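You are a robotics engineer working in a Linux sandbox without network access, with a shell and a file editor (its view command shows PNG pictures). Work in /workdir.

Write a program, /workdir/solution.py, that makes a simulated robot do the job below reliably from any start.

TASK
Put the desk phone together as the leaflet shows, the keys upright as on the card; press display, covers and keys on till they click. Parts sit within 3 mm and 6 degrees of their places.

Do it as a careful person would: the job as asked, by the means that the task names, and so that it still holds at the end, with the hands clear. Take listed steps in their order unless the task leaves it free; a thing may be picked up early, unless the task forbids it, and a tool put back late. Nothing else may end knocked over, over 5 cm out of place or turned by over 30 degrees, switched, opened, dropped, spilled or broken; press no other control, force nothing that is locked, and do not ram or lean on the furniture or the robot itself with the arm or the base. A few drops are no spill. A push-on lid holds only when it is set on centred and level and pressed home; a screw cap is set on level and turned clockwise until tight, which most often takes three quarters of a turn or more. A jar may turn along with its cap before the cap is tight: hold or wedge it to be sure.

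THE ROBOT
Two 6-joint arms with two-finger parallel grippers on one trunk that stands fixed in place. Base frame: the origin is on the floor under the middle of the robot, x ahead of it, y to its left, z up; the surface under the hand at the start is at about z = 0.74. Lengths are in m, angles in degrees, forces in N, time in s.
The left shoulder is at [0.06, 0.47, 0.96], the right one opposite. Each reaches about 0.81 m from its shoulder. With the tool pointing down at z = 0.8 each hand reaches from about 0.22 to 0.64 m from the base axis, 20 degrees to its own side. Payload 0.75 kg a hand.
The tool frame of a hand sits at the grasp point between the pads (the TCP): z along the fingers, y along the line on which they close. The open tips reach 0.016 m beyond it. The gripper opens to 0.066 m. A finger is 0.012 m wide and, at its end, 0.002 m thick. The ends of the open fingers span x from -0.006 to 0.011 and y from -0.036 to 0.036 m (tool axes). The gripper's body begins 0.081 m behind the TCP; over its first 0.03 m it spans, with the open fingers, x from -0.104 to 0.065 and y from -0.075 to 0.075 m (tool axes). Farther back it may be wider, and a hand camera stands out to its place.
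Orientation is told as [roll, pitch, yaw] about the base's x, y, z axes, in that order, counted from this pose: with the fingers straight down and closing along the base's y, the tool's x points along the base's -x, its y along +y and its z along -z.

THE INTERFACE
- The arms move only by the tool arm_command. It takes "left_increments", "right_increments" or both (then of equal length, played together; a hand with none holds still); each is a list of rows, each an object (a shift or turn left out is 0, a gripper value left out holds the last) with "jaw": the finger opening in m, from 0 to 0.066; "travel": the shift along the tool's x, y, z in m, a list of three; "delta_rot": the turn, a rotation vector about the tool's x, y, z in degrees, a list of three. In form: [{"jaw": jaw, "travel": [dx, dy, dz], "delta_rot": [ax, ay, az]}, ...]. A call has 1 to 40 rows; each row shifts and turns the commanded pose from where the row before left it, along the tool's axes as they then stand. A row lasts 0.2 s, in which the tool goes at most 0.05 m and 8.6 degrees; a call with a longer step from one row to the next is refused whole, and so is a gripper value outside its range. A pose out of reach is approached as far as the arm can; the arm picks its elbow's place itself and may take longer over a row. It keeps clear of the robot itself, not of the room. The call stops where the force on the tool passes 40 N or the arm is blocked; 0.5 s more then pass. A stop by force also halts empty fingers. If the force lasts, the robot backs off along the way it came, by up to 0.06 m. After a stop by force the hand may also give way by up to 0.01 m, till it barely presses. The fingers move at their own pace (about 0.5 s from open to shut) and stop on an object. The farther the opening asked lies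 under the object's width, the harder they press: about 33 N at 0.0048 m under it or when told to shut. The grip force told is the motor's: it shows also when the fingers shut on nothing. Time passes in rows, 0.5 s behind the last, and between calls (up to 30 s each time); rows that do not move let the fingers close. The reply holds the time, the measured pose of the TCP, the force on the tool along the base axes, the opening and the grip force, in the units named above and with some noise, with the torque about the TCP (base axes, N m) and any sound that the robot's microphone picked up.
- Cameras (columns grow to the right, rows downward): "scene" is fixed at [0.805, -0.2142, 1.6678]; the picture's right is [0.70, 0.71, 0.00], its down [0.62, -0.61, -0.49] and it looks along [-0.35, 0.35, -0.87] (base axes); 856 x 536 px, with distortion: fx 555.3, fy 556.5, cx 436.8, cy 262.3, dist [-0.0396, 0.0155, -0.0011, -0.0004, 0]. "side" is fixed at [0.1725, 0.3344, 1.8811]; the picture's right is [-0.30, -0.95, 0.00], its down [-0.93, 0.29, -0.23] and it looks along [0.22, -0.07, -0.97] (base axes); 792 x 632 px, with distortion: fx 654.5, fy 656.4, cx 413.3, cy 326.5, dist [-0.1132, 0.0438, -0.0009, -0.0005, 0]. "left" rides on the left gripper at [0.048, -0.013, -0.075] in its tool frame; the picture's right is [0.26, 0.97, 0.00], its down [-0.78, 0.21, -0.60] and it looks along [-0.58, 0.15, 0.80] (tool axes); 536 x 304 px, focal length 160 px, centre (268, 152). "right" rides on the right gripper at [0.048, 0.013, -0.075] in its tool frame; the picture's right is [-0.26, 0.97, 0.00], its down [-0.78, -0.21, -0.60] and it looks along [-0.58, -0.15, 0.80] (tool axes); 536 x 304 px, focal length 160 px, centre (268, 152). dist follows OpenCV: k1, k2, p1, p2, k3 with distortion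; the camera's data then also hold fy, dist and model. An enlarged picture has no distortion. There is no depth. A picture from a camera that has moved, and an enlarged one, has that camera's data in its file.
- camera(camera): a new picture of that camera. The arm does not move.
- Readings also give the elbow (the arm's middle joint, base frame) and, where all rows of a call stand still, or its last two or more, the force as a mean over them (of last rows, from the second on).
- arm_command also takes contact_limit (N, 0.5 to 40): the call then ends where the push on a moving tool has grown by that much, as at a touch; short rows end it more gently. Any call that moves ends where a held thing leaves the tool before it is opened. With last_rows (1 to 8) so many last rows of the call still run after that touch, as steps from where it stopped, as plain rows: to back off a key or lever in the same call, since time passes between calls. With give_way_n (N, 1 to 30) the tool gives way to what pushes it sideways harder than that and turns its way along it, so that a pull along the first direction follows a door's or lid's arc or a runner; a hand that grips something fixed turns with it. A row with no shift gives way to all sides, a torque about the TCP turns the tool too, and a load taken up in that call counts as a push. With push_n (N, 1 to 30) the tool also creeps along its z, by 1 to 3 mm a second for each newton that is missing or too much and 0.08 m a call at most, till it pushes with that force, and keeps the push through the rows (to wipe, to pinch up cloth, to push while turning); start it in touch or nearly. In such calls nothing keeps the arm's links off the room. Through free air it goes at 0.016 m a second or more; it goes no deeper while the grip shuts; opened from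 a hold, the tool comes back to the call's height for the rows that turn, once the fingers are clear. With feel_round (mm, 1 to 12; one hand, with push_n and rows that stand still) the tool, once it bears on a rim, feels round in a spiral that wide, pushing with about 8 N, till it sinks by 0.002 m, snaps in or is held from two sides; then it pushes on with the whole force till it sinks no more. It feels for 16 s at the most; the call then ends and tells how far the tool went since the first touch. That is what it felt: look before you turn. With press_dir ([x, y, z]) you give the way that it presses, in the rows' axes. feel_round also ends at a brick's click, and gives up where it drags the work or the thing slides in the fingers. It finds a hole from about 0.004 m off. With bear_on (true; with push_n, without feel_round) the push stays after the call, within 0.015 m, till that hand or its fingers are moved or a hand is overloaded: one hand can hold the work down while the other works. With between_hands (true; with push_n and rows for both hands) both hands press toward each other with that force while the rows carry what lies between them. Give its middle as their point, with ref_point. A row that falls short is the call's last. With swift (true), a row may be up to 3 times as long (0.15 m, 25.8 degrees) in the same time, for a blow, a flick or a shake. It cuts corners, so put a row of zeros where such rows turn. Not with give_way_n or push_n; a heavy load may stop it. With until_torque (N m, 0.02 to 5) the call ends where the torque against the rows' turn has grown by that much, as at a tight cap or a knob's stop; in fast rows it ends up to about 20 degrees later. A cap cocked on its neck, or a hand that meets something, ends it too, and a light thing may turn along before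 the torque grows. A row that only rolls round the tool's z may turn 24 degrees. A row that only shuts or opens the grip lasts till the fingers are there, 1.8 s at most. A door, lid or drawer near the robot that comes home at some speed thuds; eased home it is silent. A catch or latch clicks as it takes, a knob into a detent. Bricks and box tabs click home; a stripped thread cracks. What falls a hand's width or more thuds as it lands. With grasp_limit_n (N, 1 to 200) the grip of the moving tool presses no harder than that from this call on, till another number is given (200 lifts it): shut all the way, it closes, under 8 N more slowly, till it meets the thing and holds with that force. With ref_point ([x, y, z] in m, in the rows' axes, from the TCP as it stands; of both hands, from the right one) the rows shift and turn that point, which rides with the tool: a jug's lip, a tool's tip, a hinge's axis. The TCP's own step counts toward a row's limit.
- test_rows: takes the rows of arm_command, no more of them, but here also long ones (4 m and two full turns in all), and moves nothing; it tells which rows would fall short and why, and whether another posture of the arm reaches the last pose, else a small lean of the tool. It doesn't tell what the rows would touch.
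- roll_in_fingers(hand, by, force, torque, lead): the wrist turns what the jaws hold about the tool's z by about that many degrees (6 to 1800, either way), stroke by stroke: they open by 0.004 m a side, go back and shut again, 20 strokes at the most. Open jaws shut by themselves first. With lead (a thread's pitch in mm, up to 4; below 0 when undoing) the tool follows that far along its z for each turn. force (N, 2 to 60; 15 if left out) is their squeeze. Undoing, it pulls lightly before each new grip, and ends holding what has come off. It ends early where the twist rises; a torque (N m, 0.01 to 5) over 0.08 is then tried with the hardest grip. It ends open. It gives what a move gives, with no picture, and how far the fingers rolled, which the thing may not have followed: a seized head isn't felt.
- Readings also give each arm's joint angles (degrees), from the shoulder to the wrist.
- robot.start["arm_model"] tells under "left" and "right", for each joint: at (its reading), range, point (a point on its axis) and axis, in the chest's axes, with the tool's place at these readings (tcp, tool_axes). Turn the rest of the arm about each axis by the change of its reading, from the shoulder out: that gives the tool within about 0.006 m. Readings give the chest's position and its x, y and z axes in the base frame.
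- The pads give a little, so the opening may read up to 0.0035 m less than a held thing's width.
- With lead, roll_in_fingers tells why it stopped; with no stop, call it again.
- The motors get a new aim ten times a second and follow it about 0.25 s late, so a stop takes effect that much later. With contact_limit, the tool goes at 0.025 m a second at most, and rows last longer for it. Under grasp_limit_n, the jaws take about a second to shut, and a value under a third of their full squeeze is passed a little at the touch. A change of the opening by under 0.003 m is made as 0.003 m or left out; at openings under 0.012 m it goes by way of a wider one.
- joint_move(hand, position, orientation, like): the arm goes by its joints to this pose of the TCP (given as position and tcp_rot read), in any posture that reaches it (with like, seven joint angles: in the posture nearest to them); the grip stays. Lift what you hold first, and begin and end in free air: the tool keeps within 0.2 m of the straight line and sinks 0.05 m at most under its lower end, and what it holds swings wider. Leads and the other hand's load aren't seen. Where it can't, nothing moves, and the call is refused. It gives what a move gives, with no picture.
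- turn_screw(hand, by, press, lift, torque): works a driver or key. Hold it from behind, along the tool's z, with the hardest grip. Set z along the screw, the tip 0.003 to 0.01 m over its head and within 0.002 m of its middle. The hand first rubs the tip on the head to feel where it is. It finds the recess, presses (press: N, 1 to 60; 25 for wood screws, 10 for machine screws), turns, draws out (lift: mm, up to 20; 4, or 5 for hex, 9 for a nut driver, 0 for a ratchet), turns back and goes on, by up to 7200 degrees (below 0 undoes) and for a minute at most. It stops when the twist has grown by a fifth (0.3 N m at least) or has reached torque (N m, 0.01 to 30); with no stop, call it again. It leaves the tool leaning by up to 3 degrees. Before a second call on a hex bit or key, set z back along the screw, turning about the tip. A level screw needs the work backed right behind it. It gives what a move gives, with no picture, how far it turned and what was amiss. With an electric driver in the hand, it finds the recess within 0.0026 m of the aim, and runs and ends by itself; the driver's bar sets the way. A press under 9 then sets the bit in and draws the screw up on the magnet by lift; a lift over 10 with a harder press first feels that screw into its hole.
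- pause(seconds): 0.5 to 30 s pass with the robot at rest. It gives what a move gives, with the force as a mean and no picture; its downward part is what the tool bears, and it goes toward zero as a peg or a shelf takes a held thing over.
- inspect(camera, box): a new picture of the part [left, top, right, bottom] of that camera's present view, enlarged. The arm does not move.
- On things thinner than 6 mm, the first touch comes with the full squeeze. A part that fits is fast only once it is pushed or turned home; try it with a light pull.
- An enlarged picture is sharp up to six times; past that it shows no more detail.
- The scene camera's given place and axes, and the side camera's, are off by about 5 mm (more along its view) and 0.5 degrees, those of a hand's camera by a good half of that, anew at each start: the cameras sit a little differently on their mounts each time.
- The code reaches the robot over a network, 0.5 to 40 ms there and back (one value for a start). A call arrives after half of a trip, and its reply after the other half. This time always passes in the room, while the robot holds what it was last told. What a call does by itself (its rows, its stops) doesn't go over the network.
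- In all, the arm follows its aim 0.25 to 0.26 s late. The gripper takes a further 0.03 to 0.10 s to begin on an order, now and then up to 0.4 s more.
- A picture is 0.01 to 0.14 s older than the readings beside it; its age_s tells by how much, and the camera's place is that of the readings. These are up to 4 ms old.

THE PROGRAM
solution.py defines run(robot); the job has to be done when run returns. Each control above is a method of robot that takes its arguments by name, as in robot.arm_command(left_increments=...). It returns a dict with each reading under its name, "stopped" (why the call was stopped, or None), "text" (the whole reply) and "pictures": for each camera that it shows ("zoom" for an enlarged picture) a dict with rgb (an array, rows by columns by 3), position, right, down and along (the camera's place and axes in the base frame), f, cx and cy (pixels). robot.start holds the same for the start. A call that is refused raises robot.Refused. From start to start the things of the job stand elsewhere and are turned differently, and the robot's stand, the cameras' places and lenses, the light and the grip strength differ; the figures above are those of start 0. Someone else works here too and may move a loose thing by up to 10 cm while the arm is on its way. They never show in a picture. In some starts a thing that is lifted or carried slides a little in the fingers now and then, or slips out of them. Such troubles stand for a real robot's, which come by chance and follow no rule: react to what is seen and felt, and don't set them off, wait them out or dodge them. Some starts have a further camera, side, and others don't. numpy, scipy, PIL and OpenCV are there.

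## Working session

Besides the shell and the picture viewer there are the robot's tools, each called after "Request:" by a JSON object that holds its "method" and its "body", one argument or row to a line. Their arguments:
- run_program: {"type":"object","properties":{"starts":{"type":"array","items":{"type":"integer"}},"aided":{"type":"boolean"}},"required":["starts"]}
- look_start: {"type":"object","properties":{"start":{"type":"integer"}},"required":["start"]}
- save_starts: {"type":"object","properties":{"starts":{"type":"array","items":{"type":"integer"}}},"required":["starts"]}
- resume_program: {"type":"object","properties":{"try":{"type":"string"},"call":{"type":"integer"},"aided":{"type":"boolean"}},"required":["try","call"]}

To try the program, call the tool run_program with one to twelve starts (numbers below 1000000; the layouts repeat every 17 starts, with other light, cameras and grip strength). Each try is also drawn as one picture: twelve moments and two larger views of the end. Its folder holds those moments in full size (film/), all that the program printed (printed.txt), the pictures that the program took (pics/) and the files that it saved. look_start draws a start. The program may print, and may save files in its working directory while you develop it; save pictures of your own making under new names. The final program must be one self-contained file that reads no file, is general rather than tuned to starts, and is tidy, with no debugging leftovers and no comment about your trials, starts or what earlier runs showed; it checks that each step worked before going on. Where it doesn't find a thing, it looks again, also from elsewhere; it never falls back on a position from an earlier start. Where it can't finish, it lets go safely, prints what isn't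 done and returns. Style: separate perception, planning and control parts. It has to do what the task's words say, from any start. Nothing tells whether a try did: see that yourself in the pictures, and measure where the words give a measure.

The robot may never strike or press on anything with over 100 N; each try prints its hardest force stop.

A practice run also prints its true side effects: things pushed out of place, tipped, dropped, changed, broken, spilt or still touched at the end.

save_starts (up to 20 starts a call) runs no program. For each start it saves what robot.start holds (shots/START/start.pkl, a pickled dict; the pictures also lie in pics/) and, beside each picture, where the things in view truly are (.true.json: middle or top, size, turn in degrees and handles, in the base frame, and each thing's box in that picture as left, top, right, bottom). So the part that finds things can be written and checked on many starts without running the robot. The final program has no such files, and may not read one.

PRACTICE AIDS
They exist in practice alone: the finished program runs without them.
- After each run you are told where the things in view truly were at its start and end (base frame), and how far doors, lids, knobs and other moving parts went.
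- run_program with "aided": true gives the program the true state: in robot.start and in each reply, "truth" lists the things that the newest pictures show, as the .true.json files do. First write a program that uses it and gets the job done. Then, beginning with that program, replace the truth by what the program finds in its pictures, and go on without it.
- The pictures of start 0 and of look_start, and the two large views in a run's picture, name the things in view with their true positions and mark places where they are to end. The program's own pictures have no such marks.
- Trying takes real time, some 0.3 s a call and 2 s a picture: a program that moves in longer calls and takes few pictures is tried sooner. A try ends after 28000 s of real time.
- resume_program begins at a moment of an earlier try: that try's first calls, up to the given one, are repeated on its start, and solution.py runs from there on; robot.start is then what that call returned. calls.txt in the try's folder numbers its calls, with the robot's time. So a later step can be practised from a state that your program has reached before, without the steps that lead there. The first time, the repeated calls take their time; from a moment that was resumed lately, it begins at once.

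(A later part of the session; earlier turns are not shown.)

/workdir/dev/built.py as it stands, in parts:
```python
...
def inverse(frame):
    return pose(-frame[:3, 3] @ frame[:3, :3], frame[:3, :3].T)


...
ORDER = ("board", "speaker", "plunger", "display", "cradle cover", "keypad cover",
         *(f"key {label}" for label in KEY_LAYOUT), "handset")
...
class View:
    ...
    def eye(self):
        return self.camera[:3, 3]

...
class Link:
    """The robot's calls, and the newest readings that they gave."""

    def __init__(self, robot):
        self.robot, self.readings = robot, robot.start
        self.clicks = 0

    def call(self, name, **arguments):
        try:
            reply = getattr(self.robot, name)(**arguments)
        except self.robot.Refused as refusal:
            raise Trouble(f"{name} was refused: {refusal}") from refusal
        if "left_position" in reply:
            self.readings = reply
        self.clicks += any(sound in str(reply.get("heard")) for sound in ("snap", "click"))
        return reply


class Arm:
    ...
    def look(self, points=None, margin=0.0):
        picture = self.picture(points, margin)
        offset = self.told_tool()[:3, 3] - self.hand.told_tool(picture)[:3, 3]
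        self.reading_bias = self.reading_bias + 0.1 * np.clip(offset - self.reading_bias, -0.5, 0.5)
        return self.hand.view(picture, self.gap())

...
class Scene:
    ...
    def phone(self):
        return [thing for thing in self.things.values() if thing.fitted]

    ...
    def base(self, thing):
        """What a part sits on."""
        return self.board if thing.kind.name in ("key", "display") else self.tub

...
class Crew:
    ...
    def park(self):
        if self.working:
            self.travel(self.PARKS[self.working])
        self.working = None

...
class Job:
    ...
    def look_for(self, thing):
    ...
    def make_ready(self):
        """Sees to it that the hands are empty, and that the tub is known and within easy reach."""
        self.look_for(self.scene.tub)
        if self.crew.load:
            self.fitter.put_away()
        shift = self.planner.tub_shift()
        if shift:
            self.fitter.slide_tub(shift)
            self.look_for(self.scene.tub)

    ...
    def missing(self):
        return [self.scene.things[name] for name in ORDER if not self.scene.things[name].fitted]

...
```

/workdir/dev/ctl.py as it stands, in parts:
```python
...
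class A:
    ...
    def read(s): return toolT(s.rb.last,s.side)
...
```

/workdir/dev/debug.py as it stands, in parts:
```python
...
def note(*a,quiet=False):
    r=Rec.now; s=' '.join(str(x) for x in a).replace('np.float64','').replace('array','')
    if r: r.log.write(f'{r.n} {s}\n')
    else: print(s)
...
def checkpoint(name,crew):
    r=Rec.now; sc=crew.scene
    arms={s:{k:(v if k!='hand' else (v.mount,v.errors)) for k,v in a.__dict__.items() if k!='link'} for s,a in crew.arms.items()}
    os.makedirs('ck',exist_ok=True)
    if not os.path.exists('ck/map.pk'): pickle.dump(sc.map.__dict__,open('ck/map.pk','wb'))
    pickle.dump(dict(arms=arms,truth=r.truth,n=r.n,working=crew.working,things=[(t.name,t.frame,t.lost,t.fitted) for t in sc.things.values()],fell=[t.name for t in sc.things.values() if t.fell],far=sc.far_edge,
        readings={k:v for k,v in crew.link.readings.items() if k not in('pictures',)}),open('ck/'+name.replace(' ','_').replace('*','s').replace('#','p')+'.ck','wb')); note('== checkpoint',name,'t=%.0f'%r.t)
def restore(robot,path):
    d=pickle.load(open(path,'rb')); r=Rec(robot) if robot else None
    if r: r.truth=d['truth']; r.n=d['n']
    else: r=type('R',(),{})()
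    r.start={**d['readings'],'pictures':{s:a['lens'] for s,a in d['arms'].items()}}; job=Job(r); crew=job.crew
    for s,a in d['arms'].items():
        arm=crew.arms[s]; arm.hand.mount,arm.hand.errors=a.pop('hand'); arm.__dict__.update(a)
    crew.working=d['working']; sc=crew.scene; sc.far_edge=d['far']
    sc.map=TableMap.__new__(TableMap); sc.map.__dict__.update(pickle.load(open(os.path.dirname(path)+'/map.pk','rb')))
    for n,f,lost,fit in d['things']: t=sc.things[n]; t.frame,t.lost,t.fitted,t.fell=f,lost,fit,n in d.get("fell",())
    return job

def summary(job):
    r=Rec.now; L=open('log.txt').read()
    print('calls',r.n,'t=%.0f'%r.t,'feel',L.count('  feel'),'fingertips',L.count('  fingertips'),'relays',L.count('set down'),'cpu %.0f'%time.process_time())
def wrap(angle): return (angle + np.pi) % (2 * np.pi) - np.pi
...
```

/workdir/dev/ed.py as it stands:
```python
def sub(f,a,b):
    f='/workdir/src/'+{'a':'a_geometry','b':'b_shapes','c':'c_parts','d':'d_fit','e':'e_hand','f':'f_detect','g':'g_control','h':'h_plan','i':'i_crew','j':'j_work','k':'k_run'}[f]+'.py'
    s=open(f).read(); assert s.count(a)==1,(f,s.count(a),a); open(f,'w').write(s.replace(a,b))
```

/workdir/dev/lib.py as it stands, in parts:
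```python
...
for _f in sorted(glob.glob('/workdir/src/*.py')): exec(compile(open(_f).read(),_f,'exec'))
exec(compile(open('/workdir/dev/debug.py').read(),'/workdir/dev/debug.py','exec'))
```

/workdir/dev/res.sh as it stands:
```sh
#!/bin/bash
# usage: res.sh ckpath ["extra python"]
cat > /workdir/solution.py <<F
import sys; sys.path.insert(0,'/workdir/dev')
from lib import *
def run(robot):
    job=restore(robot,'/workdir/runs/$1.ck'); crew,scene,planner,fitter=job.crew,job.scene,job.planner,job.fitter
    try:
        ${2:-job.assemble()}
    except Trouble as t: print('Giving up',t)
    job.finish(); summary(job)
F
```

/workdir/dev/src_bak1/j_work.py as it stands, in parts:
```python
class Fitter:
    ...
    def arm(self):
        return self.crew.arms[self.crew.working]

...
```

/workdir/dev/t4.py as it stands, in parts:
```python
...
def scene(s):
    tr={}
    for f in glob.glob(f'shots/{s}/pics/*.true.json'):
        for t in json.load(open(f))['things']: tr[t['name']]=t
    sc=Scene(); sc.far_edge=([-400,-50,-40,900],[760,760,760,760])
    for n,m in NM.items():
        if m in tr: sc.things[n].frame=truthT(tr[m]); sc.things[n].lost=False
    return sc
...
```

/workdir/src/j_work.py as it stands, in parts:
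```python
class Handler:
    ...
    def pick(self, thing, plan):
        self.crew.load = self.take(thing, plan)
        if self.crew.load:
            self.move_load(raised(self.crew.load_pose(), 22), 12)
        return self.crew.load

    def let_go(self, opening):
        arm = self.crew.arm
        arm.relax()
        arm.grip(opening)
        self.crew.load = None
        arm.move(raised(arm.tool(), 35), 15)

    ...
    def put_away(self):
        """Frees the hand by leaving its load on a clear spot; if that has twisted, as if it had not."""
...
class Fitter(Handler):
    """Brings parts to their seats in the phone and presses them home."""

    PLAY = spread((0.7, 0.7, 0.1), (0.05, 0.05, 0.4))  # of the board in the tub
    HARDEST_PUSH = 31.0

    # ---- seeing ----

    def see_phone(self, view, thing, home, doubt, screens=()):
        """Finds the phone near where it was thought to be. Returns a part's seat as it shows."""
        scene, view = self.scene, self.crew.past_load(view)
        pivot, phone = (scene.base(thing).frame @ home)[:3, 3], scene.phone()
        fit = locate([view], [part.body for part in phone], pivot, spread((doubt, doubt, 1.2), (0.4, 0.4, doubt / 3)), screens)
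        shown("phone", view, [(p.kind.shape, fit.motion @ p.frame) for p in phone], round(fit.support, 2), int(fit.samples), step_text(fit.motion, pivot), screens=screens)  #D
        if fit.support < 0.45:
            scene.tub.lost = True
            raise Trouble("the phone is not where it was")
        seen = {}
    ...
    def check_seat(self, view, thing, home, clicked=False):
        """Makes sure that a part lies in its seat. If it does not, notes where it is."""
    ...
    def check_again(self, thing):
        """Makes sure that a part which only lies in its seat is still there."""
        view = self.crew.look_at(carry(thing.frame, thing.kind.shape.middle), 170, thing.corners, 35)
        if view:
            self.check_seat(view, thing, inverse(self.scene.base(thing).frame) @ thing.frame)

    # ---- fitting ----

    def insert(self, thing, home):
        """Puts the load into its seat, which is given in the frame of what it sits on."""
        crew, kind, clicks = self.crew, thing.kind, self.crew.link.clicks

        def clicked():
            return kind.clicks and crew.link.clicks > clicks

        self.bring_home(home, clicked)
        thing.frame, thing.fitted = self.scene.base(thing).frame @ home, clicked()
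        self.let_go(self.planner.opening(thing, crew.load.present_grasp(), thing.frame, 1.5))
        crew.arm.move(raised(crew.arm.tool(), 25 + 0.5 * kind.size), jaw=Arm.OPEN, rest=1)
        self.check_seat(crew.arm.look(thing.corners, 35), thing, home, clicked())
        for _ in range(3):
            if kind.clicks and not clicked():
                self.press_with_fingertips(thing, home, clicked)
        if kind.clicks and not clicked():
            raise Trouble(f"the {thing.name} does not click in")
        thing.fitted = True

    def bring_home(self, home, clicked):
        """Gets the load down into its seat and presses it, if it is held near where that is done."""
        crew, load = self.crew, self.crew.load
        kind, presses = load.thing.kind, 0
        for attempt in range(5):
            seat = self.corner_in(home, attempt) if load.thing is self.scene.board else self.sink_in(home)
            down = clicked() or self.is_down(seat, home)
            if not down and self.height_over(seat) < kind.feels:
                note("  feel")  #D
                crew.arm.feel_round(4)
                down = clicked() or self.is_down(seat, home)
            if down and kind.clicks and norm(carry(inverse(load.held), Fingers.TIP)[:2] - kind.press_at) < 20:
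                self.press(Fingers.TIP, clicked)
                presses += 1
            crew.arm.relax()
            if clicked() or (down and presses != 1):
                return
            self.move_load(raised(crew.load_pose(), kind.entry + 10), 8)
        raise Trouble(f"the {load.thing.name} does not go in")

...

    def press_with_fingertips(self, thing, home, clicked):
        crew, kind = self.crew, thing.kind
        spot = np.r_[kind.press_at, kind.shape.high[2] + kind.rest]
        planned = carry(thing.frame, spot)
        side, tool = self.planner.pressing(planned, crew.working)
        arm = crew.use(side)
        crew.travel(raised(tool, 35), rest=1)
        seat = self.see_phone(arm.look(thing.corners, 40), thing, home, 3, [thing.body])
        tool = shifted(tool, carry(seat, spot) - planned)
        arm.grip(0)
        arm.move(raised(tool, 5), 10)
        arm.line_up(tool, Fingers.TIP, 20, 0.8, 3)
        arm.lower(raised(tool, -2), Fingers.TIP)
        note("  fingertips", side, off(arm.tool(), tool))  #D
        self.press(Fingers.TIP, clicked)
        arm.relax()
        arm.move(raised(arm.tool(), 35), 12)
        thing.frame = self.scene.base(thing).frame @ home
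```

```bash
cd /workdir; cat src/h_plan.py
```

```text
# ======================================================================================
# Planning
# ======================================================================================

@dataclass(eq=False)
class Thing:
    name: str
    kind: Kind
    frame: np.ndarray = None  # where it was last seen
    lost: bool = True
    fell: bool = False  # it may lie any way up, and on top of other things
    fitted: bool = False  # it is the tub, or sits in it

    @property
    def body(self):
        return self.kind.shape, self.frame

    @property
    def corners(self):
        return carry(self.frame, self.kind.shape.corners)

    def fall(self, frame):
        self.frame, self.lost, self.fell, self.fitted = frame, True, True, False


@functools.cache
def gripper_points(opening):
    """Points on the fingers and the gripper's body, and the room that each should keep."""
    rows = [(x, side * (opening / 2 + y), 15.6 - up, 0.04 * up)
            for up in (0, 2, 4, 7, 10, 14, 19, 25, 32, 42, 54)
            for x in np.linspace(-0.8 - 0.364 * up, 8.9 + 0.194 * up, 3)
            for y in (0.1 * up, 1.5 + 0.458 * up) for side in (1, -1)]
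    rows += [(x, side * (opening / 2 + y), -51, 3) for x in (-26, 29) for y in (6, 28) for side in (1, -1)]
    rows += [(x, y, -81, 4) for x in (-104, -60, 0, 65) for y in np.linspace(-75, 75, 9)]
    rows += [(x, y, -72, 3) for x in (40, 56) for y in (-24, 0, 24)]
    rows += [(x, y, -130, 4) for x in (-125, 60) for y in (-60, 0, 60)]
    table = np.array(rows)
    return table[:, :3], table[:, 3]


class Scene:
    """What is known of the table: the things on it, and the room that is free round them."""

    NEAR_LIMIT, SIDE_LIMITS = 180.0, (-520.0, 900.0)
    LEAFLET_SLOPE = 65 * DEG

    def __init__(self):
        self.things = {name: Thing(name, kind) for name, kind in PARTS.items()}
        self.tub, self.board = self.things["tub"], self.things["board"]
        self.tub.fitted = True
        self.map, self.far_edge = None, ([0.0], [600.0])

    def use_map(self, table_map):
        self.map = table_map
        self.far_edge = (table_map.places[0, :, 1], table_map.far_edge())

    def bodies(self, without=None):
        return [thing.body for thing in self.things.values()
                if thing is not without and not (self.tub if thing.fitted else thing).lost]

    def phone(self):
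        return [thing for thing in self.things.values() if thing.fitted]

    def phone_parts(self):
        """The shapes of the tub and of all that sits in it, with their poses in the tub."""
        return [(thing.kind.shape, np.eye(4) if thing is self.tub else inverse(self.tub.frame) @ thing.frame)
                for thing in self.phone()]

    def enter(self, thing, frame):
        """Notes where a thing has been seen. What sits on it goes along."""
        for rider in self.phone():
            if rider is not thing and thing in (self.tub, self.carrier(rider)):
                rider.frame = frame @ inverse(thing.frame) @ rider.frame
        thing.frame, thing.lost, thing.fell = frame, False, False

    def base(self, thing):
        """What a part sits on."""
        return self.board if thing.kind.name in ("key", "display") else self.tub

    def carrier(self, thing):
        """What a fitted part is one body with: the board has some play in the tub."""
        return thing if thing is self.board else self.base(thing)

    def seats(self, thing):
        """The poses in which a part is home."""
        base = self.base(thing)
        return same_ways(thing.kind, base.frame @ pose(np.subtract(thing.kind.seat, base.kind.seat)))

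    def clearance(self, points, bodies, enough=15.0):
        """How far each point is from the bodies, the table, the leaflet and the robot's stand."""
        x, y, z = points.T
        ramp = (np.interp(y, *self.far_edge) - x) * np.sin(self.LEAFLET_SLOPE) + (z - TABLE) * np.cos(self.LEAFLET_SLOPE)
        distance = np.minimum.reduce([z - TABLE, ramp, x - self.NEAR_LIMIT, y - self.SIDE_LIMITS[0],
                                      self.SIDE_LIMITS[1] - y, np.full(len(x), enough)])
        for shape, frame in bodies:
            local = carry(inverse(frame), points)
            near = ((local > shape.low - enough) & (local < shape.high + enough)).all(1)
            if near.any():
                distance[near] = np.minimum(distance[near], shape.distance(local[near]))
        return distance

    def hand_clearance(self, tool, opening, bodies):
        points, margins = gripper_points(round(opening))
        return (self.clearance(carry(tool, points), bodies) - margins).min()

    def free_room(self, thing):
        """For each cell of the map, how far it is from anything but that thing."""
        taken = self.map.blocked()
        for other in self.things.values():
            if other is not thing and (other is self.tub or not other.fitted):
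                taken |= self.map.under(*other.body, 0)
        return cv2.distanceTransform((~taken).astype(np.uint8), cv2.DIST_L2, 5) * self.map.CELL


def same_ways(kind, frame):
    return [frame @ pose(turn=rot_z(2 * np.pi * i / kind.turns)) for i in range(kind.turns)]


@dataclass(eq=False)
class Grasp:
    tool: np.ndarray  # the tool's pose in the part's frame
    width: float
    span: float  # the least opening that goes round the part
    cost: float = 0.0

    @property
    def askew(self):
        return self.span > self.width


@functools.cache
def grasps_for(shape, grips, askew):
    """The ways to hold a part, the fingers leaning within the gripped faces; best first.

    Fingers that stand askew to the faces, or short of their middle, reach farther, but only
    serve to fetch the part.
    """
    leans = (-55, -50, -43, -36, -28) if askew else (0, -10, 10, -20, 20, -28, 28, -36, 36, -43, -50)
    skews = (-40, -28, -15, 0, 15, 28, 40) if askew else (0,)
    grasps = []
    for grip, flip, lean, skew in itertools.product(grips, (0, 180), leans, skews):
        heading = rot_z((grip.facing + flip + skew) * DEG)
        turn = heading @ FINGERS_DOWN @ rot_y(lean * DEG)
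        for short in {0, askew * grip.slack * max(1 - abs(skew) / 50, 0)}:
            tool = pose(grip.place - short * heading[:, 0] + turn @ (grip.overlap * UP - Fingers.TIP), turn)
            cost = grip.cost + (lean / 18) ** 2 + abs(skew) / 2 + 1.5 * short
            for span in np.arange(grip.width + 1, Arm.OPEN - 6, 1.5) if askew else (grip.width,):
                points, margins = gripper_points(round(span + 4))
                if (shape.distance(carry(tool, points)) - margins).min() > 0.5:
                    grasps.append(Grasp(tool, grip.width, span, cost))
                    break
    return sorted(grasps, key=lambda grasp: grasp.cost)


@functools.cache
def grasps_all_round(shape):
    """The ways to hold a small part however it lies: by any two faces, and from any side."""
    grasps = []
    for solid, quarter, lean, overlap in itertools.product(shape.solids, QUARTER_TURNS, range(-45, 45, 9), (2, -1.5)):
        turn, width = quarter @ rot_y(lean * DEG), np.abs(quarter[:, 1]) @ (solid.high - solid.low)
        tool = pose((solid.low + solid.high) / 2 + turn @ (overlap * UP - Fingers.TIP), turn)
        points, margins = gripper_points(round(width + 4))
        if width < Arm.OPEN - 10 and (shape.distance(carry(tool, points)) - margins).min() > 0.5:
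            grasps.append(Grasp(tool, width, width, 2 - overlap))
    return grasps


@functools.cache
def seat_grasps(name):
    """The grasps that have room at a part's seat, among the parts that are fitted before it."""
    kind = PARTS[name]
    earlier = [PARTS[other] for other in ("tub", *ORDER[:ORDER.index(name)])]

    def has_room(grasp):
        points, margins = gripper_points(round(grasp.span + 3))
        points = carry(grasp.tool, points) + kind.seat
        return all((other.shape.distance(points - other.seat) - margins).min() > -0.5 for other in earlier)

    return [grasp for grasp in grasps_for(kind.shape, kind.grips, False) if has_room(grasp)]


@dataclass
class Plan:
    """A hand takes a part that lies at `start` by a grasp, and leaves it at `end`."""
    cost: float
    side: str = None
    grasp: Grasp = None
    start: np.ndarray = None
    end: np.ndarray = None
    home: bool = False


class Planner:
    """Chooses grasps, places to set things down, places to look from and ways through the air."""

    RELAY_COST, TURN_COST = 4.0, 30.0

    def __init__(self, scene, hands):
        self.scene, self.hands = scene, hands

    def reach_cost(self, side, tool, seated):
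        """How near the arm's limits a pose is. At a seat it needs some room to press."""
        room = self.hands[side].room(tool) / DEG - (3.2 if seated else 0)
        return np.where(room > 0.3, 40 / (np.abs(room) + 2.5), np.inf)

    def pose_cost(self, side, thing, grasp, frame, seated):
        """How awkward it is to hold a part at a pose, and to open the fingers there."""
        tool = frame @ grasp.tool
        cost = self.reach_cost(side, tool, seated)
        if cost == np.inf:
            return np.inf
        opening = min(grasp.span + (3 if seated else 6), Arm.OPEN)
        clear = self.scene.hand_clearance(tool, opening, self.scene.bodies(thing))
        return cost + 6 / (clear + 1.5) + (tool[2, 1] / 0.2) ** 2 if clear > -0.5 else np.inf

    def can_seat(self, side, thing, grasp, seat):
        """Whether a part that may have slid in the fingers can still be brought to its seat."""
        tool = seat @ grasp.tool
        clear = self.scene.hand_clearance(tool, grasp.span, self.scene.bodies(thing))
        return self.hands[side].room(tool) > 0.5 * DEG and clear > -1.3

    def best_way(self, side, thing, grasp, frames, seated=False):
        return min(((self.pose_cost(side, thing, grasp, frame, seated), frame) for frame in frames),
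                   key=lambda pair: pair[0], default=(np.inf, None))

    def options(self, thing, frames, grasps=None, seated=False):
        """A plan for each hand and grasp that can hold a part at one of the poses; best first."""
        found = []
        for side, grasp in itertools.product(self.hands, grasps or grasps_for(thing.kind.shape, thing.kind.grips, False)):
            cost, frame = self.best_way(side, thing, grasp, frames, seated)
            if cost < np.inf:
                found.append(Plan(cost + grasp.cost, side, grasp, frame, frame))
        return sorted(found, key=lambda plan: plan.cost)

    def direct(self, thing, frame, endings):
        """The best plan that takes a part from a pose straight to its seat."""
        best = Plan(np.inf)
        for ending in endings:
            if ending.cost + 1 < best.cost:
                more, start = self.best_way(ending.side, thing, ending.grasp, same_ways(thing.kind, frame))
                if ending.cost + more < best.cost:
                    best = replace(ending, cost=ending.cost + more, start=start, home=True)
        return best

    def spots(self, thing, sides, count, face=np.eye(4)):
        """Poses in which a part could lie clear of all else, within easy reach of the given arms."""
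        table_map, shape = self.scene.map, thing.kind.shape
        places, room = table_map.places[..., :2], self.scene.free_room(thing)
        reach = np.max([norm(places - self.hands[side].kinematics.shoulder[:2]) for side in sides], 0)
        worth = (np.minimum(room - shape.high[:2].min(), 40) - 0.3 * np.maximum(reach - 530, 0)
                 - 0.02 * norm(places - thing.frame[:2, 3]) - 0.4 * np.maximum(300 - places[..., 0], 0))
        worth[room < shape.high[:2].min() + 6] = -np.inf
        frames = []
        while count and worth.max() > -np.inf:
            spot, count = places[np.unravel_index(worth.argmax(), worth.shape)], count - 1
            worth[norm(places - spot) < 60] = -np.inf
            turned = [flat_pose(*spot, TABLE, yaw * 30 * DEG) @ face
                      for yaw in range(12 if turns_to_go(face) else 12 // thing.kind.turns)]
            frames += [frame for frame in turned if room[table_map.under(shape, frame, 0)].min() > 6]
        return frames

    def plan(self, thing):
        """Takes a part to its seat, or else to a spot from which it can be taken there."""
        best = Plan(np.inf) if turns_to_go(thing.frame) else self.onward(thing)
        return self.righting(thing) if best.side is None and thing.kind.tumbles else best

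    def onward(self, thing):
        """The same for a part that is upright."""
        endings = self.options(thing, self.scene.seats(thing), seated=True)
        best = self.direct(thing, thing.frame, endings)
        if not endings or best.cost < endings[0].cost + self.RELAY_COST + 6:
            return best
        ways = same_ways(thing.kind, thing.frame)
        starts = self.options(thing, ways)
        if not starts or starts[0].cost > 16:
            starts += self.options(thing, ways, grasps_for(thing.kind.shape, thing.kind.grips, True))
            starts.sort(key=lambda plan: plan.cost)
        for side in self.hands:
            mine = [start for start in starts if start.side == side][:4]
            for end in self.spots(thing, {side, endings[0].side}, 7) if mine else ():
                onward = self.direct(thing, end, endings[:8]).cost + self.RELAY_COST
                for start in mine:
                    if onward + start.cost < best.cost:
                        more, way = self.best_way(side, thing, start.grasp, same_ways(thing.kind, end))
                        if onward + start.cost + more < best.cost:
                            best = replace(start, cost=onward + start.cost + more, end=way)
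        return best

    def righting(self, thing):
        """Takes a part that has tumbled to a clear spot, and turns it as far toward upright as may be."""
        shape, best = thing.kind.shape, Plan(np.inf)
        grasps = grasps_all_round(shape)
        faces = [raised(shape.resting(shape.turned(turn)), -TABLE) for turn in thing.kind.faces]
        standing = [(face, [grasp for grasp in grasps if self.scene.hand_clearance(
            shifted(face, (400, 0, TABLE)) @ grasp.tool, grasp.span + 6, ()) > 1]) for face in faces]
        starts = self.options(thing, same_ways(thing.kind, thing.frame), grasps)
        for face, fitting in standing:
            stage, mine = turns_to_go(face), [start for start in starts if start.grasp in fitting][:6]
            turning = [grasp for other, good in standing if turns_to_go(other) < stage for grasp in good if grasp in fitting]
            for end in self.spots(thing, [mine[0].side], 6, face) if mine and self.TURN_COST * stage < best.cost else ():
                cost, start = min(((start.cost + self.pose_cost(start.side, thing, start.grasp, end, False), start)
                                   for start in mine), key=lambda pair: pair[0])
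                cost += self.TURN_COST * stage
                if stage and cost < best.cost:
                    cost += min((plan.cost for plan in self.options(thing, [end], turning)), default=np.inf)
                if cost < best.cost:
                    best = replace(start, cost=cost, end=end)
        return best

    def seat_costs(self, tub):
        """How awkward to reach the seats that are still empty would be, with the tub at a pose."""
        costs = []
        for thing in self.scene.things.values():
            if not thing.fitted:
                grasps = seat_grasps(thing.name)
                tools = tub @ pose(thing.kind.seat) @ np.array([grasp.tool for grasp in grasps])
                reach = np.min([self.reach_cost(side, tools, True) for side in self.hands], 0)
                costs.append(min((reach + [grasp.cost for grasp in grasps]).min(), 40))
        return np.array(costs)

    def tub_shift(self):
        """A plan to slide the tub a little, if some of its seats are hard to reach where it stands."""
        tub, costs = self.scene.tub, self.seat_costs(self.scene.tub.frame)
        if costs.max() < 9:
            return None
        room, ends = self.scene.free_room(tub), []
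        for x, y, yaw in itertools.product(range(-36, 37, 12), range(-36, 37, 12), (0, -10, 10, -20, 20)):
            way = [shifted(tub.frame, (share * x, share * y, 0)) @ pose(turn=rot_z(share * yaw * DEG)) for share in (1, 0.5)]
            if np.hypot(x, y) < 39 and all(room[self.scene.map.under(TUB, frame, 0)].min() > 3 for frame in way):
                after = self.seat_costs(way[0])
                ends.append((after.max() + after.mean() + np.hypot(x, y) / 40 + abs(yaw) / 24, way[0]))
        starts = self.options(tub, [tub.frame])
        for cost, end in sorted(ends, key=lambda pair: pair[0]):
            for start in starts if cost < costs.max() + costs.mean() - 1.5 else ():
                if self.reach_cost(start.side, end @ start.grasp.tool, False) < 6:
                    return replace(start, end=end)
        return None

    def resting_place(self, side, thing, grasp):
        """A pose on the table at which a hand can leave the part that it holds, if there is one."""
        frames = [way for frame in self.spots(thing, [side], 6) for way in same_ways(thing.kind, frame)]
        cost, frame = self.best_way(side, thing, grasp, frames)
        return frame if cost < np.inf else None

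    def opening(self, thing, grasp, frame, least):
        """The widest useful opening of the fingers round a part at a pose."""
        for play in (9, 7, 5, 4, 3, 2):
            opening = min(grasp.span + 2 * play, Arm.OPEN)
            bodies = [*self.scene.bodies(thing), (thing.kind.shape, frame)]
            if play > least and self.scene.hand_clearance(frame @ grasp.tool, opening, bodies) > 1 + play / 4:
                return opening
        return min(grasp.span + 2 * least, Arm.OPEN)

    def pressing(self, point, working):
        """An arm, and a pose of its tool with the fingertips on a point."""
        choices = []
        for side, lean, yaw in itertools.product(self.hands, (0, -15, -28, -40), (0, -25, 25)):
            hand = self.hands[side]
            x, y, _ = point - hand.kinematics.shoulder
            turn = rot_z(np.arctan2(y, x) + yaw * DEG) @ FINGERS_DOWN @ rot_y(lean * DEG)
            tool = pose(point - turn @ Fingers.TIP + 5 * abs(np.sin(lean * DEG)) * UP, turn)
            awkward = 40 * DEG / max(hand.room(tool), 1e-3) + (lean / 18) ** 2 + abs(yaw) / 50 + 2 * (side != working)
            choices.append((awkward, side, tool))
        return min(choices, key=lambda choice: choice[0])[1:]

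    def viewpoint(self, target, distance, sides, swerve=0.0):
        """An arm, and a pose of its tool, that show a target from as nearly above as may be."""
        for slant, side in itertools.product(np.array([10, 22, 34, 45, 55]) * DEG, sides):
            hand = self.hands[side]
            back = rot_z(swerve) @ unit((hand.kinematics.shoulder - target) * (1, 1, 0))
            for lean, facing in ((slant, back), (-slant, back), (slant, np.array([-1.0, 0, 0]))):
                tool = hand.aimed(target + distance * (np.sin(lean) * back + np.cos(lean) * UP), target, facing)
                if hand.room(tool) > 6 * DEG and self.scene.hand_clearance(tool, Arm.OPEN, self.scene.bodies()) > 9:
                    return side, tool
        return None, None

    def side_view(self, target, distance, bearing, sides):
        """An arm, and a pose of its tool, that show a target aslant from a given side."""
        for slant, side, turn in itertools.product((40, 30, 18, 5), sides, (0, 50, -50, 100, -100, 180)):
            hand = self.hands[side]
            eye = target + distance * (rot_z(bearing) @ rot_y(slant * DEG))[:, 2]
            tool = hand.aimed(eye, target, rot_z(turn * DEG) @ unit((hand.kinematics.shoulder - target) * (1, 1, 0)))
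            if hand.room(tool) > 6 * DEG and self.scene.hand_clearance(tool, Arm.OPEN, self.scene.bodies()) > 9:
                return side, tool
        return self.viewpoint(target, distance, sides, 0.6 * np.sin(bearing))

    def outlook(self, side, blank, thing, held, seat):
        """A pose over a seat from which the phone shows well past the carried part."""
        hand, shape = self.hands[side], thing.kind.shape
        phone = [part.body for part in self.scene.phone()]
        view, best = blank.behind(shape, blank.tool @ held), (-np.inf, raised(seat, 50) @ inverse(held))
        asides = [(0, 0, 0)] + [rot_z(turn * 45 * DEG)[:, 0] * far for turn in range(8) for far in (60, 120)]
        for aside, height in itertools.product(asides, (50, 90)):
            tool = shifted(seat, aside + height * UP) @ inverse(held)
            load = carry(tool @ held, shape.corners)
            if hand.room(tool) < 2 * DEG or min(self.scene.hand_clearance(tool, 40, ()), self.scene.clearance(load, ()).min()) < 8:
                continue
            view.camera = tool @ hand.mount
            points, along, weight, *_ = visible_edges(view, phone)
            slopes = pixel_slopes(view, points, across_edges(view, points, along)[2], seat[:3, 3])
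            doubt = np.linalg.inv((slopes.T * weight / 6) @ slopes + np.linalg.inv(spread(3, (0.4, 0.4, 2))))
            worth = -np.sqrt(doubt[0, 0] + doubt[1, 1] + 80**2 * doubt[5, 5]) - 0.002 * (norm(np.array(aside)) + height)
            best = max(best, (worth, tool), key=lambda pair: pair[0])
        return best[1]

    def route(self, side, start, goal, opening, load=None):
        """Joint angles along a clear way: straight up, across as low as is safe, straight down."""
        hand, bodies = self.hands[side], self.scene.bodies(load and load.thing)
        points, margins = gripper_points(round(opening))
        if load:
            more = carry(load.held, load.thing.kind.shape.points[::7])
            points, margins = np.vstack([points, more]), np.r_[margins, np.zeros(len(more))]
        best = (-np.inf, None)
        for height, inward in ((55, 0), (75, 0), (55, 1), (110, 0), (90, 1), (160, 1)):
            a, b = (raised(tool, max(TABLE + height - carry(tool, points)[:, 2].min(), 0)) for tool in (start, goal))
            stops = [hand.joints(a), hand.joints(b)]
            if inward:
                via = hand.joints(pose(hand.kinematics.shoulder + (400, 0, max(a[2, 3], b[2, 3]) - 960), FINGERS_DOWN))
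                via[[0, 5]] = np.mean(stops, 0)[[0, 5]]
                stops.insert(1, via)
            across = [q for ends in zip(stops, stops[1:]) for q in hand.swing(*ends)]
            least = [(self.scene.clearance(carry(hand.tool(q), points), bodies) - margins).min()
                     for q in (stops[0], *across)]
            spare = min(least) - min(least[0], least[-1], 10) + 2
            path = [*(hand.line(start, a, 30) if a[2, 3] > start[2, 3] + 1 else ()), *across,
                    *(hand.line(b, goal, 25) if b[2, 3] > goal[2, 3] + 1 else ())]
            best = max(best, (spare, path), key=lambda pair: pair[0])
            if spare > 0:
                break
        return best[1]
```

```bash
cd /workdir; cat src/i_crew.py
```

```text
# ======================================================================================
# The job
# ======================================================================================

@dataclass
class Load:
    thing: Thing
    grasp: Grasp
    held: np.ndarray  # the thing's pose in the tool's frame

    def present_grasp(self):
        return replace(self.grasp, tool=inverse(self.held))


class Crew:
    """Both arms and what they know. One works at a time, while the other waits aside."""

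    PARKS = {"left": pose((255, 650, 1000), FINGERS_DOWN), "right": pose((255, -400, 1000), FINGERS_DOWN)}

    def __init__(self, robot):
        self.link, self.scene = Link(robot), Scene()
        self.arms = {side: Arm(self.link, side) for side in ("left", "right")}
        self.planner = Planner(self.scene, {side: arm.hand for side, arm in self.arms.items()})
        self.working, self.load = None, None

    @property
    def arm(self):
        return self.arms[self.working]

    def start(self):
        for side in ("right", "left"):
            self.arms[side].jump(self.PARKS[side])

    def use(self, side):
        if self.working not in (None, side):
            self.park()
        self.working = side
        return self.arm

    def park(self):
        if self.working:
            self.travel(self.PARKS[self.working])
        self.working = None

    def travel(self, goal, jaw=Arm.OPEN, rest=0):
        """Takes the working hand to a pose through the air, with its load if it has one."""
        arm, load = self.arm, self.load
        if arm.astray:
            arm.move(raised(arm.tool(), 40), 12)
            arm.jump(raised(arm.tool(), 10))
        opening = arm.gap() if load else max(arm.gap(), jaw)
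        path = self.planner.route(arm.side, arm.tool(), goal, opening, load)
        arrived = arm.follow(path, None if load else jaw, rest)
        self.check_grip()
        if not arrived:
            raise Trouble("the arm was stopped on its way")

    def load_pose(self):
        return self.arm.tool() @ self.load.held

    def check_grip(self):
        if self.load and self.arm.gap() < self.load.grasp.width - 4.2:
            thing = self.load.thing
            thing.fall(self.load_pose())
            self.load = None
            raise Trouble(f"the {thing.name} has slipped out")

    def past_load(self, view):
        return view.behind(self.load.thing.kind.shape, view.tool @ self.load.held) if self.load else view

    def look_at(self, target, distance, points=None, margin=0.0, swerve=0.0, bearing=None):
        """Brings the nearer hand over a place and takes a picture; a loaded hand looks itself."""
        sides = [self.working] if self.load else sorted(
            self.arms, key=lambda side: norm(self.arms[side].hand.kinematics.shoulder - target) - 120 * (side == self.working))
        side, tool = (self.planner.viewpoint(target, distance, sides, swerve) if bearing is None else
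                      self.planner.side_view(target, distance, bearing, sides))
        if side is None:
            return None
        self.use(side)
        self.travel(tool, rest=1)
        return self.past_load(self.arm.look(points, margin))


class Surveyor:
    """Calibrates the hands and finds the parts."""

    SWEEPS = {"left": (680, 430, 180), "right": (-70, -320)}
    # Places of the camera, and the ways that its side of the hand faces.
    EYES_OVER_BOARD = (((-40, 0, 230), (-1, 0, 0)), ((0, 30, 160), (-0.3, 1, 0)), ((0, -30, 160), (-0.3, -1, 0)))
    EYES = {"left": (((460, 330, 1020), (-1, 0, 0)), ((300, 280, 960), (-0.5, 0, 1)), ((400, 650, 1020), (-1, 0.5, 0))),
            "right": (((330, -60, 1080), (0, 0, 1)), ((420, 30, 1020), (0, 0, 1)), ((520, -150, 1060), (0, 0, 1)),
                      ((300, -250, 1100), (0.5, 0, 1)), ((330, 60, 950), (-0.5, 0, 1)))}
    ENOUGH = 0.58  # support from which on a fit is believed

    def __init__(self, crew):
        self.crew, self.scene = crew, crew.scene

    def view_from(self, side, eye, target, back, points=None, margin=0.0):
        hand = self.crew.arms[side].hand
        tool = hand.aimed(np.array(eye, float), target, np.array(back, float))
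        if hand.room(tool) < 4 * DEG or self.scene.hand_clearance(tool, Arm.OPEN, ()) < -12:
            return None
        self.crew.use(side)
        self.crew.travel(tool, rest=1)
        return self.crew.arm.look(points, margin)

    # ---- calibration ----

    def calibrate(self):
        for arm in self.crew.arms.values():
            fingers = Fingers(arm.gap()).points
            tips = carry(arm.tool(), fingers[fingers[:, 2] > -7])
            any(arm.hand.find_mount([arm.picture(), arm.picture(tips, 6)], arm.gap()) for _ in range(3))
        for _ in range(3):
            for arm in self.crew.arms.values():
                arm.hand.errors = np.zeros(9)
            board = self.find_board()
            if board is not None and self.calibrate_on(board):
                return
        raise Trouble("the hands could not be calibrated on the board")

    def find_board(self):
        for x, y in ((380, 420), (380, 180), (380, 650), (540, 420), (540, 180), (360, 0)):
            view = self.view_from("left", (min(x - 40, 450), max(y, 130), 1060), (x, y, TABLE), (-1, 0.27, 0))
            for guess in TableMap([view]).candidates(BOARD, KINDS["board"].tint)[:2] if view else ():
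                fits = [(locate([view], [(BOARD, start)], view.tool[:3, 3], spread(7, 3.5)), start)
                        for start in (guess @ pose(turn=rot_z(turn * np.pi / 2)) for turn in range(4))]
                fit, start = max(fits, key=lambda pair: pair[0].support)
                note("board", x, y, [round(f.support, 2) for f, _ in fits])  #D
                if fit.support > 0.45:
                    return levelled(fit.motion @ start)
        return None

    def calibrate_on(self, board):
        """Views the board from many sides. The last view tells whether it has lain still."""
        over = [(board[:3, 3] + offset, back) for offset, back in self.EYES_OVER_BOARD]
        stations = [("left", *eye) for eye in (*over, *self.EYES["left"])]
        stations += [("right", *eye) for eye in self.EYES["right"]] + stations[:1]
        sightings = []
        for number, (side, eye, back) in enumerate(stations):
            hand = self.crew.arms[side].hand
            first = all(sighting.hand is not hand for sighting in sightings)
            view = self.view_from(side, eye, board[:3, 3], back, carry(board, BOARD.corners), 60 if first else 25)
            if view is None:
                continue
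            prior = spread(7, 3.5) if first else spread(5, 1.5)
            found = locate([view], [(BOARD, board)], view.tool[:3, 3], prior).motion @ board
            fit = refine([view], [(BOARD, found)], found[:3, 3], spread(10, 3), reaches=(4, 3, 3))
            found = fit.motion @ found
            note("cal", side, round(fit.support, 2), off(found, board), quiet=True)  #D
            if number == len(stations) - 1 and (fit.support < self.ENOUGH or gap_between(found, board)[0] > 3):
                return False
            if fit.support >= self.ENOUGH:
                sightings.append(Sighting.of(hand, view, found, fit.information))
                board = calibrate(sightings, board)
        note("errors", [(a.hand.errors[:6] / DEG, a.hand.errors[6:]) for a in self.crew.arms.values()], len(sightings))  #D
        return all(sum(s.hand is arm.hand for s in sightings) >= 3 for arm in self.crew.arms.values())

    # ---- finding parts ----

    def find(self, things):
        """Looks for those of the things that are lost: round where they were, then everywhere."""
        for attempt in range(5):
            lost = [thing for thing in things if thing.lost]
            if not lost:
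                return
            note("FIND", attempt, [thing.name for thing in lost] if len(lost) < 20 else "all")  #D
            if self.crew.load or (attempt % 2 == 0 and all(thing.frame is not None for thing in lost)):
                table_map = TableMap([view for thing in lost for view in self.around(thing.frame, attempt) if view])
            else:
                table_map = self.sweep(attempt)
            guesses = self.guesses(table_map, lost, attempt)
            if self.scene.map is None:
                self.scene.use_map(table_map)
            for kind, guess in sorted(guesses, key=lambda pair: pair[1][1, 3]):
                if any(thing.lost and thing.kind.name == kind.name for thing in lost):
                    self.examine(kind, guess, (0, 0.6, -0.6)[attempt % 3])

    def around(self, frame, attempt):
        for turn in (0, 120, 240):
            aside = rot_z((turn + 40 * attempt) * DEG)[:, 0] * (60 + 15 * attempt)
            yield self.crew.look_at(levelled(frame)[:3, 3] + aside, 290)

    def sweep(self, attempt):
        views, aside = [], (0, 0, 60, -60, 100)[attempt]
        for side in sorted(self.SWEEPS, key=lambda side: side != self.crew.working):
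            for row, y in enumerate(self.SWEEPS[side]):
                for x in (260, 390, 520, 650)[::-1 if row % 2 else 1]:
                    eye = (np.clip(x - 40, 260, 418 + 0.1 * x), aside + (y if x < 500 or y != -70 else -170), 1040)
                    back = (-1, 0.27 if side == "left" else -0.27, 0)
                    views.append(self.view_from(side, eye, (x, y + aside, TABLE), back))
        return TableMap([view for view in views if view])

    def guesses(self, table_map, lost, spare):
        """Where on a map the lost things may lie, the largest first; with some spare guesses."""
        for body in self.scene.bodies(self.crew.load and self.crew.load.thing):
            table_map.claim(*body)
        guesses = []
        for kind in KINDS.values():
            count = sum(thing.kind.name == kind.name for thing in lost)
            for rank, guess in enumerate(table_map.candidates(kind.shape, kind.tint)[:count + spare] if count else ()):
                guesses.append((kind, guess))
                if rank < count:
                    table_map.claim(kind.shape, guess)
        return guesses

    def examine(self, kind, guess, swerve):
        """Takes a close look at a guess, and enters the thing in the scene if it is there."""
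        shape, size = kind.shape, kind.size
        view = self.crew.look_at(carry(guess, shape.middle), 150 + 0.8 * size, carry(guess, shape.corners), 14, swerve)
        if view is None:
            return
        parts = self.scene.phone_parts() if kind.name == "tub" else [(shape, np.eye(4))]
        turns = (0, 45, 90, 135) if size < 20 else (0, 90, 180, 270) if size > 130 else (0, 180)[:3 - min(kind.turns, 2)]
        prior = spread((5, 5, 1.5), (0.4, 0.4, 15 if size < 20 else 3))
        starts = [guess @ pose(turn=rot_z(turn * DEG)) for turn in turns]
        fits = [(locate([view], [(part, start @ place) for part, place in parts], carry(start, shape.middle), prior), start)
                for start in starts]
        fit, start = max(fits, key=lambda pair: pair[0].support)
        name, frame = kind.name, fit.motion @ start
        shown("examine " + kind.name, view, [(shape, frame)], [round(f.support, 2) for f, _ in fits], frame, kind)  #D
        if fit.support >= self.ENOUGH and kind.name == "key":
            name, frame = read_key(view, frame)
        if fit.support >= self.ENOUGH and name and (name == "tub" or not self.scene.things[name].fitted):
            self.scene.enter(self.scene.things[name], levelled(frame))

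    # ---- finding a part that has fallen ----

    def recover(self, thing):
        """Looks for a part that may lie any way up, on the table or on other things."""
        for place, radius in self.likely_places(thing):
            self.rummage(thing, np.r_[place[:2], TABLE + 15], radius)
            if not thing.lost:
                return

    def likely_places(self, thing):
        """Circles to search: where it fell, patches nearby, all over the phone, patches anywhere."""
        def patches(table_map):
            return [(guess[:3, 3], 25) for _, guess in self.guesses(table_map, [thing], 2)]

        yield carry(thing.frame, thing.kind.shape.middle), 45
        yield from patches(TableMap([view for view in self.around(thing.frame, 0) if view]))
        quarters = carry(self.scene.tub.frame, TUB.corners[::2] * 0.55)
        yield from ((place, 75) for place in sorted(quarters, key=lambda place: norm(place - thing.frame[:3, 3])))
        yield from patches(self.sweep(0))

    def from_all_sides(self, thing, place, radius):
        """Views of a circle in which all that is known, but for one thing, is left out."""
        points = place + radius * QUARTER_TURNS[:, 0] * (1, 1, min(20 / radius, 1))
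        views = [self.crew.look_at(place, 150 + 0.7 * radius, points, 3, bearing=(45 + 90 * i) * DEG) for i in range(4)]
        return [explain_away(view, self.scene.bodies(thing), place) for view in views if view]

    def possible_lies(self, thing, place, radius, count=200000):
        """Very many poses of its middle in which a fallen part could lie within a circle."""
        shape, random = thing.kind.shape, np.random.default_rng(0)

        def turned(ways, yaw, tilt):
            yaws, tilts = (random.normal(0, np.multiply(sigma, DEG), (count, 3)) for sigma in ((0, 0, yaw), (tilt, tilt, 0)))
            return (Rotation.from_rotvec(yaws) * Rotation.from_rotvec(tilts)).as_matrix() @ random.choice(ways, count)

        faces, steep = thing.kind.faces, min(30, 1200 / thing.kind.size)
        turns = np.vstack([turned([thing.frame[:3, :3]], 10, 8), turned(faces, 360, 0), turned(faces, 360, steep)])
        middles = random.uniform((*place[:2] - radius, TABLE), (*place[:2] + radius, TABLE + 62), (len(turns), 3))
        depth = np.abs(turns[:, 2]) @ (shape.high - shape.middle)
        room = self.scene.clearance(middles, self.scene.bodies(thing), 60)
        possible = ((middles[:, 2] - depth > TABLE - 4) & (room > -max(shape.distance(shape.middle), 0) - 1.5)
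                    & (room < depth + 0.2 * thing.kind.size))
        return poses(middles[possible], turns[possible])

    def rummage(self, thing, place, radius):
        """Searches a circle for a fallen part, and takes a closer look at the likeliest find."""
        kind, others = thing.kind, self.scene.bodies(thing)
        shape, lies = KINDS[kind.name].shape, self.possible_lies(thing, place, radius)
        views = self.from_all_sides(thing, place, radius + kind.size) if len(lies) else []
        if len(views) < 2:
            return
        frames = [*sift(views, shape, lies) @ pose(-shape.middle), self.scene.seats(thing)[0]]
        best = max((Verdict(views, shape, frame, others, 2) for frame in frames), key=lambda verdict: verdict.evidence)
        rummaged("wide", thing, views, best, others, place, radius, len(lies))  #D
        promising = best.support > self.ENOUGH - 0.12
        views = self.from_all_sides(thing, carry(best.frame, shape.middle), kind.size + 10) if promising else []
        if len(views) < 2:
            return
        frame, half = Verdict(views, shape, best.frame, others, 3, locate).frame, shape.high - shape.middle
        alike = [frame @ shape.turned(turn) for turn in QUARTER_TURNS if (np.abs(turn) @ half < 1.3 * half).all()]
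        verdicts = [Verdict(views, shape, way, others, 2) for way in alike if kind.tumbles or not turns_to_go(way)]
        name, best = self.read_fallen_key(views, verdicts) if kind.name == "key" else (None, None)
        best = best or max(verdicts, key=lambda verdict: verdict.evidence)
        rummaged("close " + str(name), thing, views, best, others, place, radius, sorted(round(v.support, 2) for v in verdicts)[::-1][:9])  #D
        found = self.scene.things.get(name, thing)
        if best.support >= self.ENOUGH and best.evidence > 35 and not found.fitted:
            self.scene.enter(found, shape.settled(best.frame))

    @staticmethod
    def read_fallen_key(views, verdicts):
        """A key's name and the way that it lies. If no print shows, that is where it was least seen."""
        def facing(view, frame):
            return unit(view.eye - frame[:3, 3]) @ frame[:3, 2]

        for verdict in sorted(verdicts, key=lambda verdict: -verdict.support):
            for view, frame in zip(views, verdict.frames):
                name, upright = read_key(view, frame) if facing(view, frame) > 0.35 else (None, None)
                if name and gap_between(upright, frame)[1] < 90 * DEG:
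                    return name, verdict
        return None, max(verdicts, key=lambda verdict: verdict.support - 0.12 * max(facing(view, verdict.frame) for view in views))
```

```bash
cd /workdir/dev; cat ed.py; cat > e_pop.py <<'E'
from ed import sub
sub('g','''    """The robot's calls, and the newest readings that they gave."""
''','''    """The robot's calls, the newest readings that they gave, and the sounds heard so far."""
''')
sub('g','''        self.clicks = 0
''','''        self.clicks = self.pops = 0  # a part pops when it comes loose again
''')
sub('g','''        self.clicks += any(sound in str(reply.get("heard")) for sound in ("snap", "click"))
''','''        heard = str(reply.get("heard"))
        self.clicks += heard.count("snap") + heard.count("click")
        self.pops += heard.count("pop")
''')
sub('j','''    HARDEST_PUSH = 31.0
''','''    HARDEST_PUSH = 31.0

    def __init__(self, crew):
        super().__init__(crew)
        self.pops_seen_to = 0
''')
sub('j','''        crew, kind, clicks = self.crew, thing.kind, self.crew.link.clicks

        def clicked():
            return kind.clicks and crew.link.clicks > clicks

        self.bring_home(home, clicked)
''','''        crew, kind, pops = self.crew, thing.kind, self.crew.link.pops
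        clicked = self.listen(kind)
        self.bring_home(home, clicked)
''')
sub('j','''        self.check_seat(crew.arm.look(thing.corners, 35), thing, home, clicked())
        for _ in range(3):
            if kind.clicks and not clicked():
                self.press_with_fingertips(thing, home, clicked)
''','''        self.check_seat(crew.arm.look(thing.corners, 35), thing, home, clicked() and crew.link.pops == pops)
        for _ in range(3):
            if kind.clicks and not clicked():
                self.press_with_fingertips(thing, clicked)
''')
sub('j','''    def insert(self, thing, home):
''','''    def listen(self, kind):
        """A test for whether a part of that kind has clicked in from now on."""
        link, clicks = self.crew.link, self.crew.link.clicks
        return lambda: kind.clicks and link.clicks > clicks

    def insert(self, thing, home):
''')
sub('j','''        """Gets the load down into its seat and presses it, if it is held near where that is done."""
''','''        """Gets the load down into its seat and presses it, if it is held near where that is done.

        If the first press brings no click, the load may be jammed, and it is set in once more.
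        """
''')
sub('j','''    def press_with_fingertips(self, thing, home, clicked):
        crew, kind = self.crew, thing.kind
''','''    def press_with_fingertips(self, thing, clicked):
        crew, kind, home = self.crew, thing.kind, self.scene.place(thing)
''')
sub('j','''            self.check_seat(view, thing, inverse(self.scene.base(thing).frame) @ thing.frame)
''','''            self.check_seat(view, thing, self.scene.place(thing))
''')
sub('h','''    def carrier(self, thing):
''','''    def place(self, thing):
        """A part's pose on what it sits on."""
        return inverse(self.base(thing).frame) @ thing.frame

    def carrier(self, thing):
''')
s=open('../src/j_work.py').read()
s+='''
    def count_loose(self):
        """How many of the fitted parts have popped loose and not clicked in again."""
        link = self.crew.link
        return max(sum(part.kind.clicks for part in self.scene.phone()) - link.clicks + link.pops, 0)

    def press_loose_parts(self):
        """After a pop, presses part after part till all are fast; a loose one can't be told by eye.

        The keypad cover comes first, since a finger that lets go of a key can pry at its rim.
        """
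        things = self.scene.things
        names = dict.fromkeys(("keypad cover", *reversed(ORDER)))
        suspects = [things[name] for name in names if things[name].fitted and things[name].kind.clicks]
        for part in 2 * suspects if self.crew.link.pops > self.pops_seen_to else ():
            if self.count_loose():
                top = things["handset"] if part.name == "cradle cover" and things["handset"].fitted else part
                note("LOOSE", self.count_loose(), "press", top.name)  #D
                self.press_with_fingertips(top, self.listen(part.kind))
        self.pops_seen_to = self.crew.link.pops
'''
open('../src/j_work.py','w').write(s)
sub('k','''        """Sees to it that the hands are empty, and that the tub is known and within easy reach."""
        self.look_for(self.scene.tub)
        if self.crew.load:
            self.fitter.put_away()
''','''        """Sees to it that the hands are empty, that nothing is loose, and that the tub is within easy reach."""
        self.look_for(self.scene.tub)
        if self.crew.load:
            self.fitter.put_away()
        self.fitter.press_loose_parts()
''')
sub('k','''                if self.crew.load:
                    self.fitter.put_away()
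                self.crew.park()
        names = ", ".join(thing.name for thing in self.missing())
        print(f"Not fitted: {names}" if names else "The phone is put together.")
''','''                if self.crew.load:
                    self.fitter.put_away()
                self.fitter.press_loose_parts()
            with contextlib.suppress(*self.MISHAPS):
                if not self.crew.load:
                    self.crew.park()
        faults = [f"the {thing.name} is not fitted" for thing in self.missing()]
        faults += ["a part has popped loose"] * self.fitter.count_loose()
        print("Not done: " + "; ".join(faults) if faults else "The phone is put together.")
''')
E
python3 e_pop.py; cd ..; python3 - <<'E'
s=open('dev/debug.py').read()
s=s.replace("far=sc.far_edge,","far=sc.far_edge,sounds=(crew.link.clicks,crew.link.pops),")
s=s.replace("""    return job

def summary""","""    crew.link.clicks,crew.link.pops=d.get('sounds',(sum(t.kind.clicks for t in sc.phone()),0))
    return job

def summary""")
s=s.replace("'cpu %.0f'%time.process_time())","'cpu %.0f'%time.process_time(),'snaps',job.crew.link.clicks,'pops',job.crew.link.pops,'BUG'*('BUG' in L))")
open('dev/debug.py','w').write(s)
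E
python3 dev/build.py; bash dev/res.sh 025_start46/ck/key_s "crew.link.pops=2; job.assemble()"
```

```text
def sub(f,a,b):
    f='/workdir/src/'+{'a':'a_geometry','b':'b_shapes','c':'c_parts','d':'d_fit','e':'e_hand','f':'f_detect','g':'g_control','h':'h_plan','i':'i_crew','j':'j_work','k':'k_run'}[f]+'.py'
    s=open(f).read(); assert s.count(a)==1,(f,s.count(a),a); open(f,'w').write(s.replace(a,b))
undefined set()
unused defs []
unused in edges_from {'eye'}
unused in hides {'eye'}
lines 2527 longest 131
```

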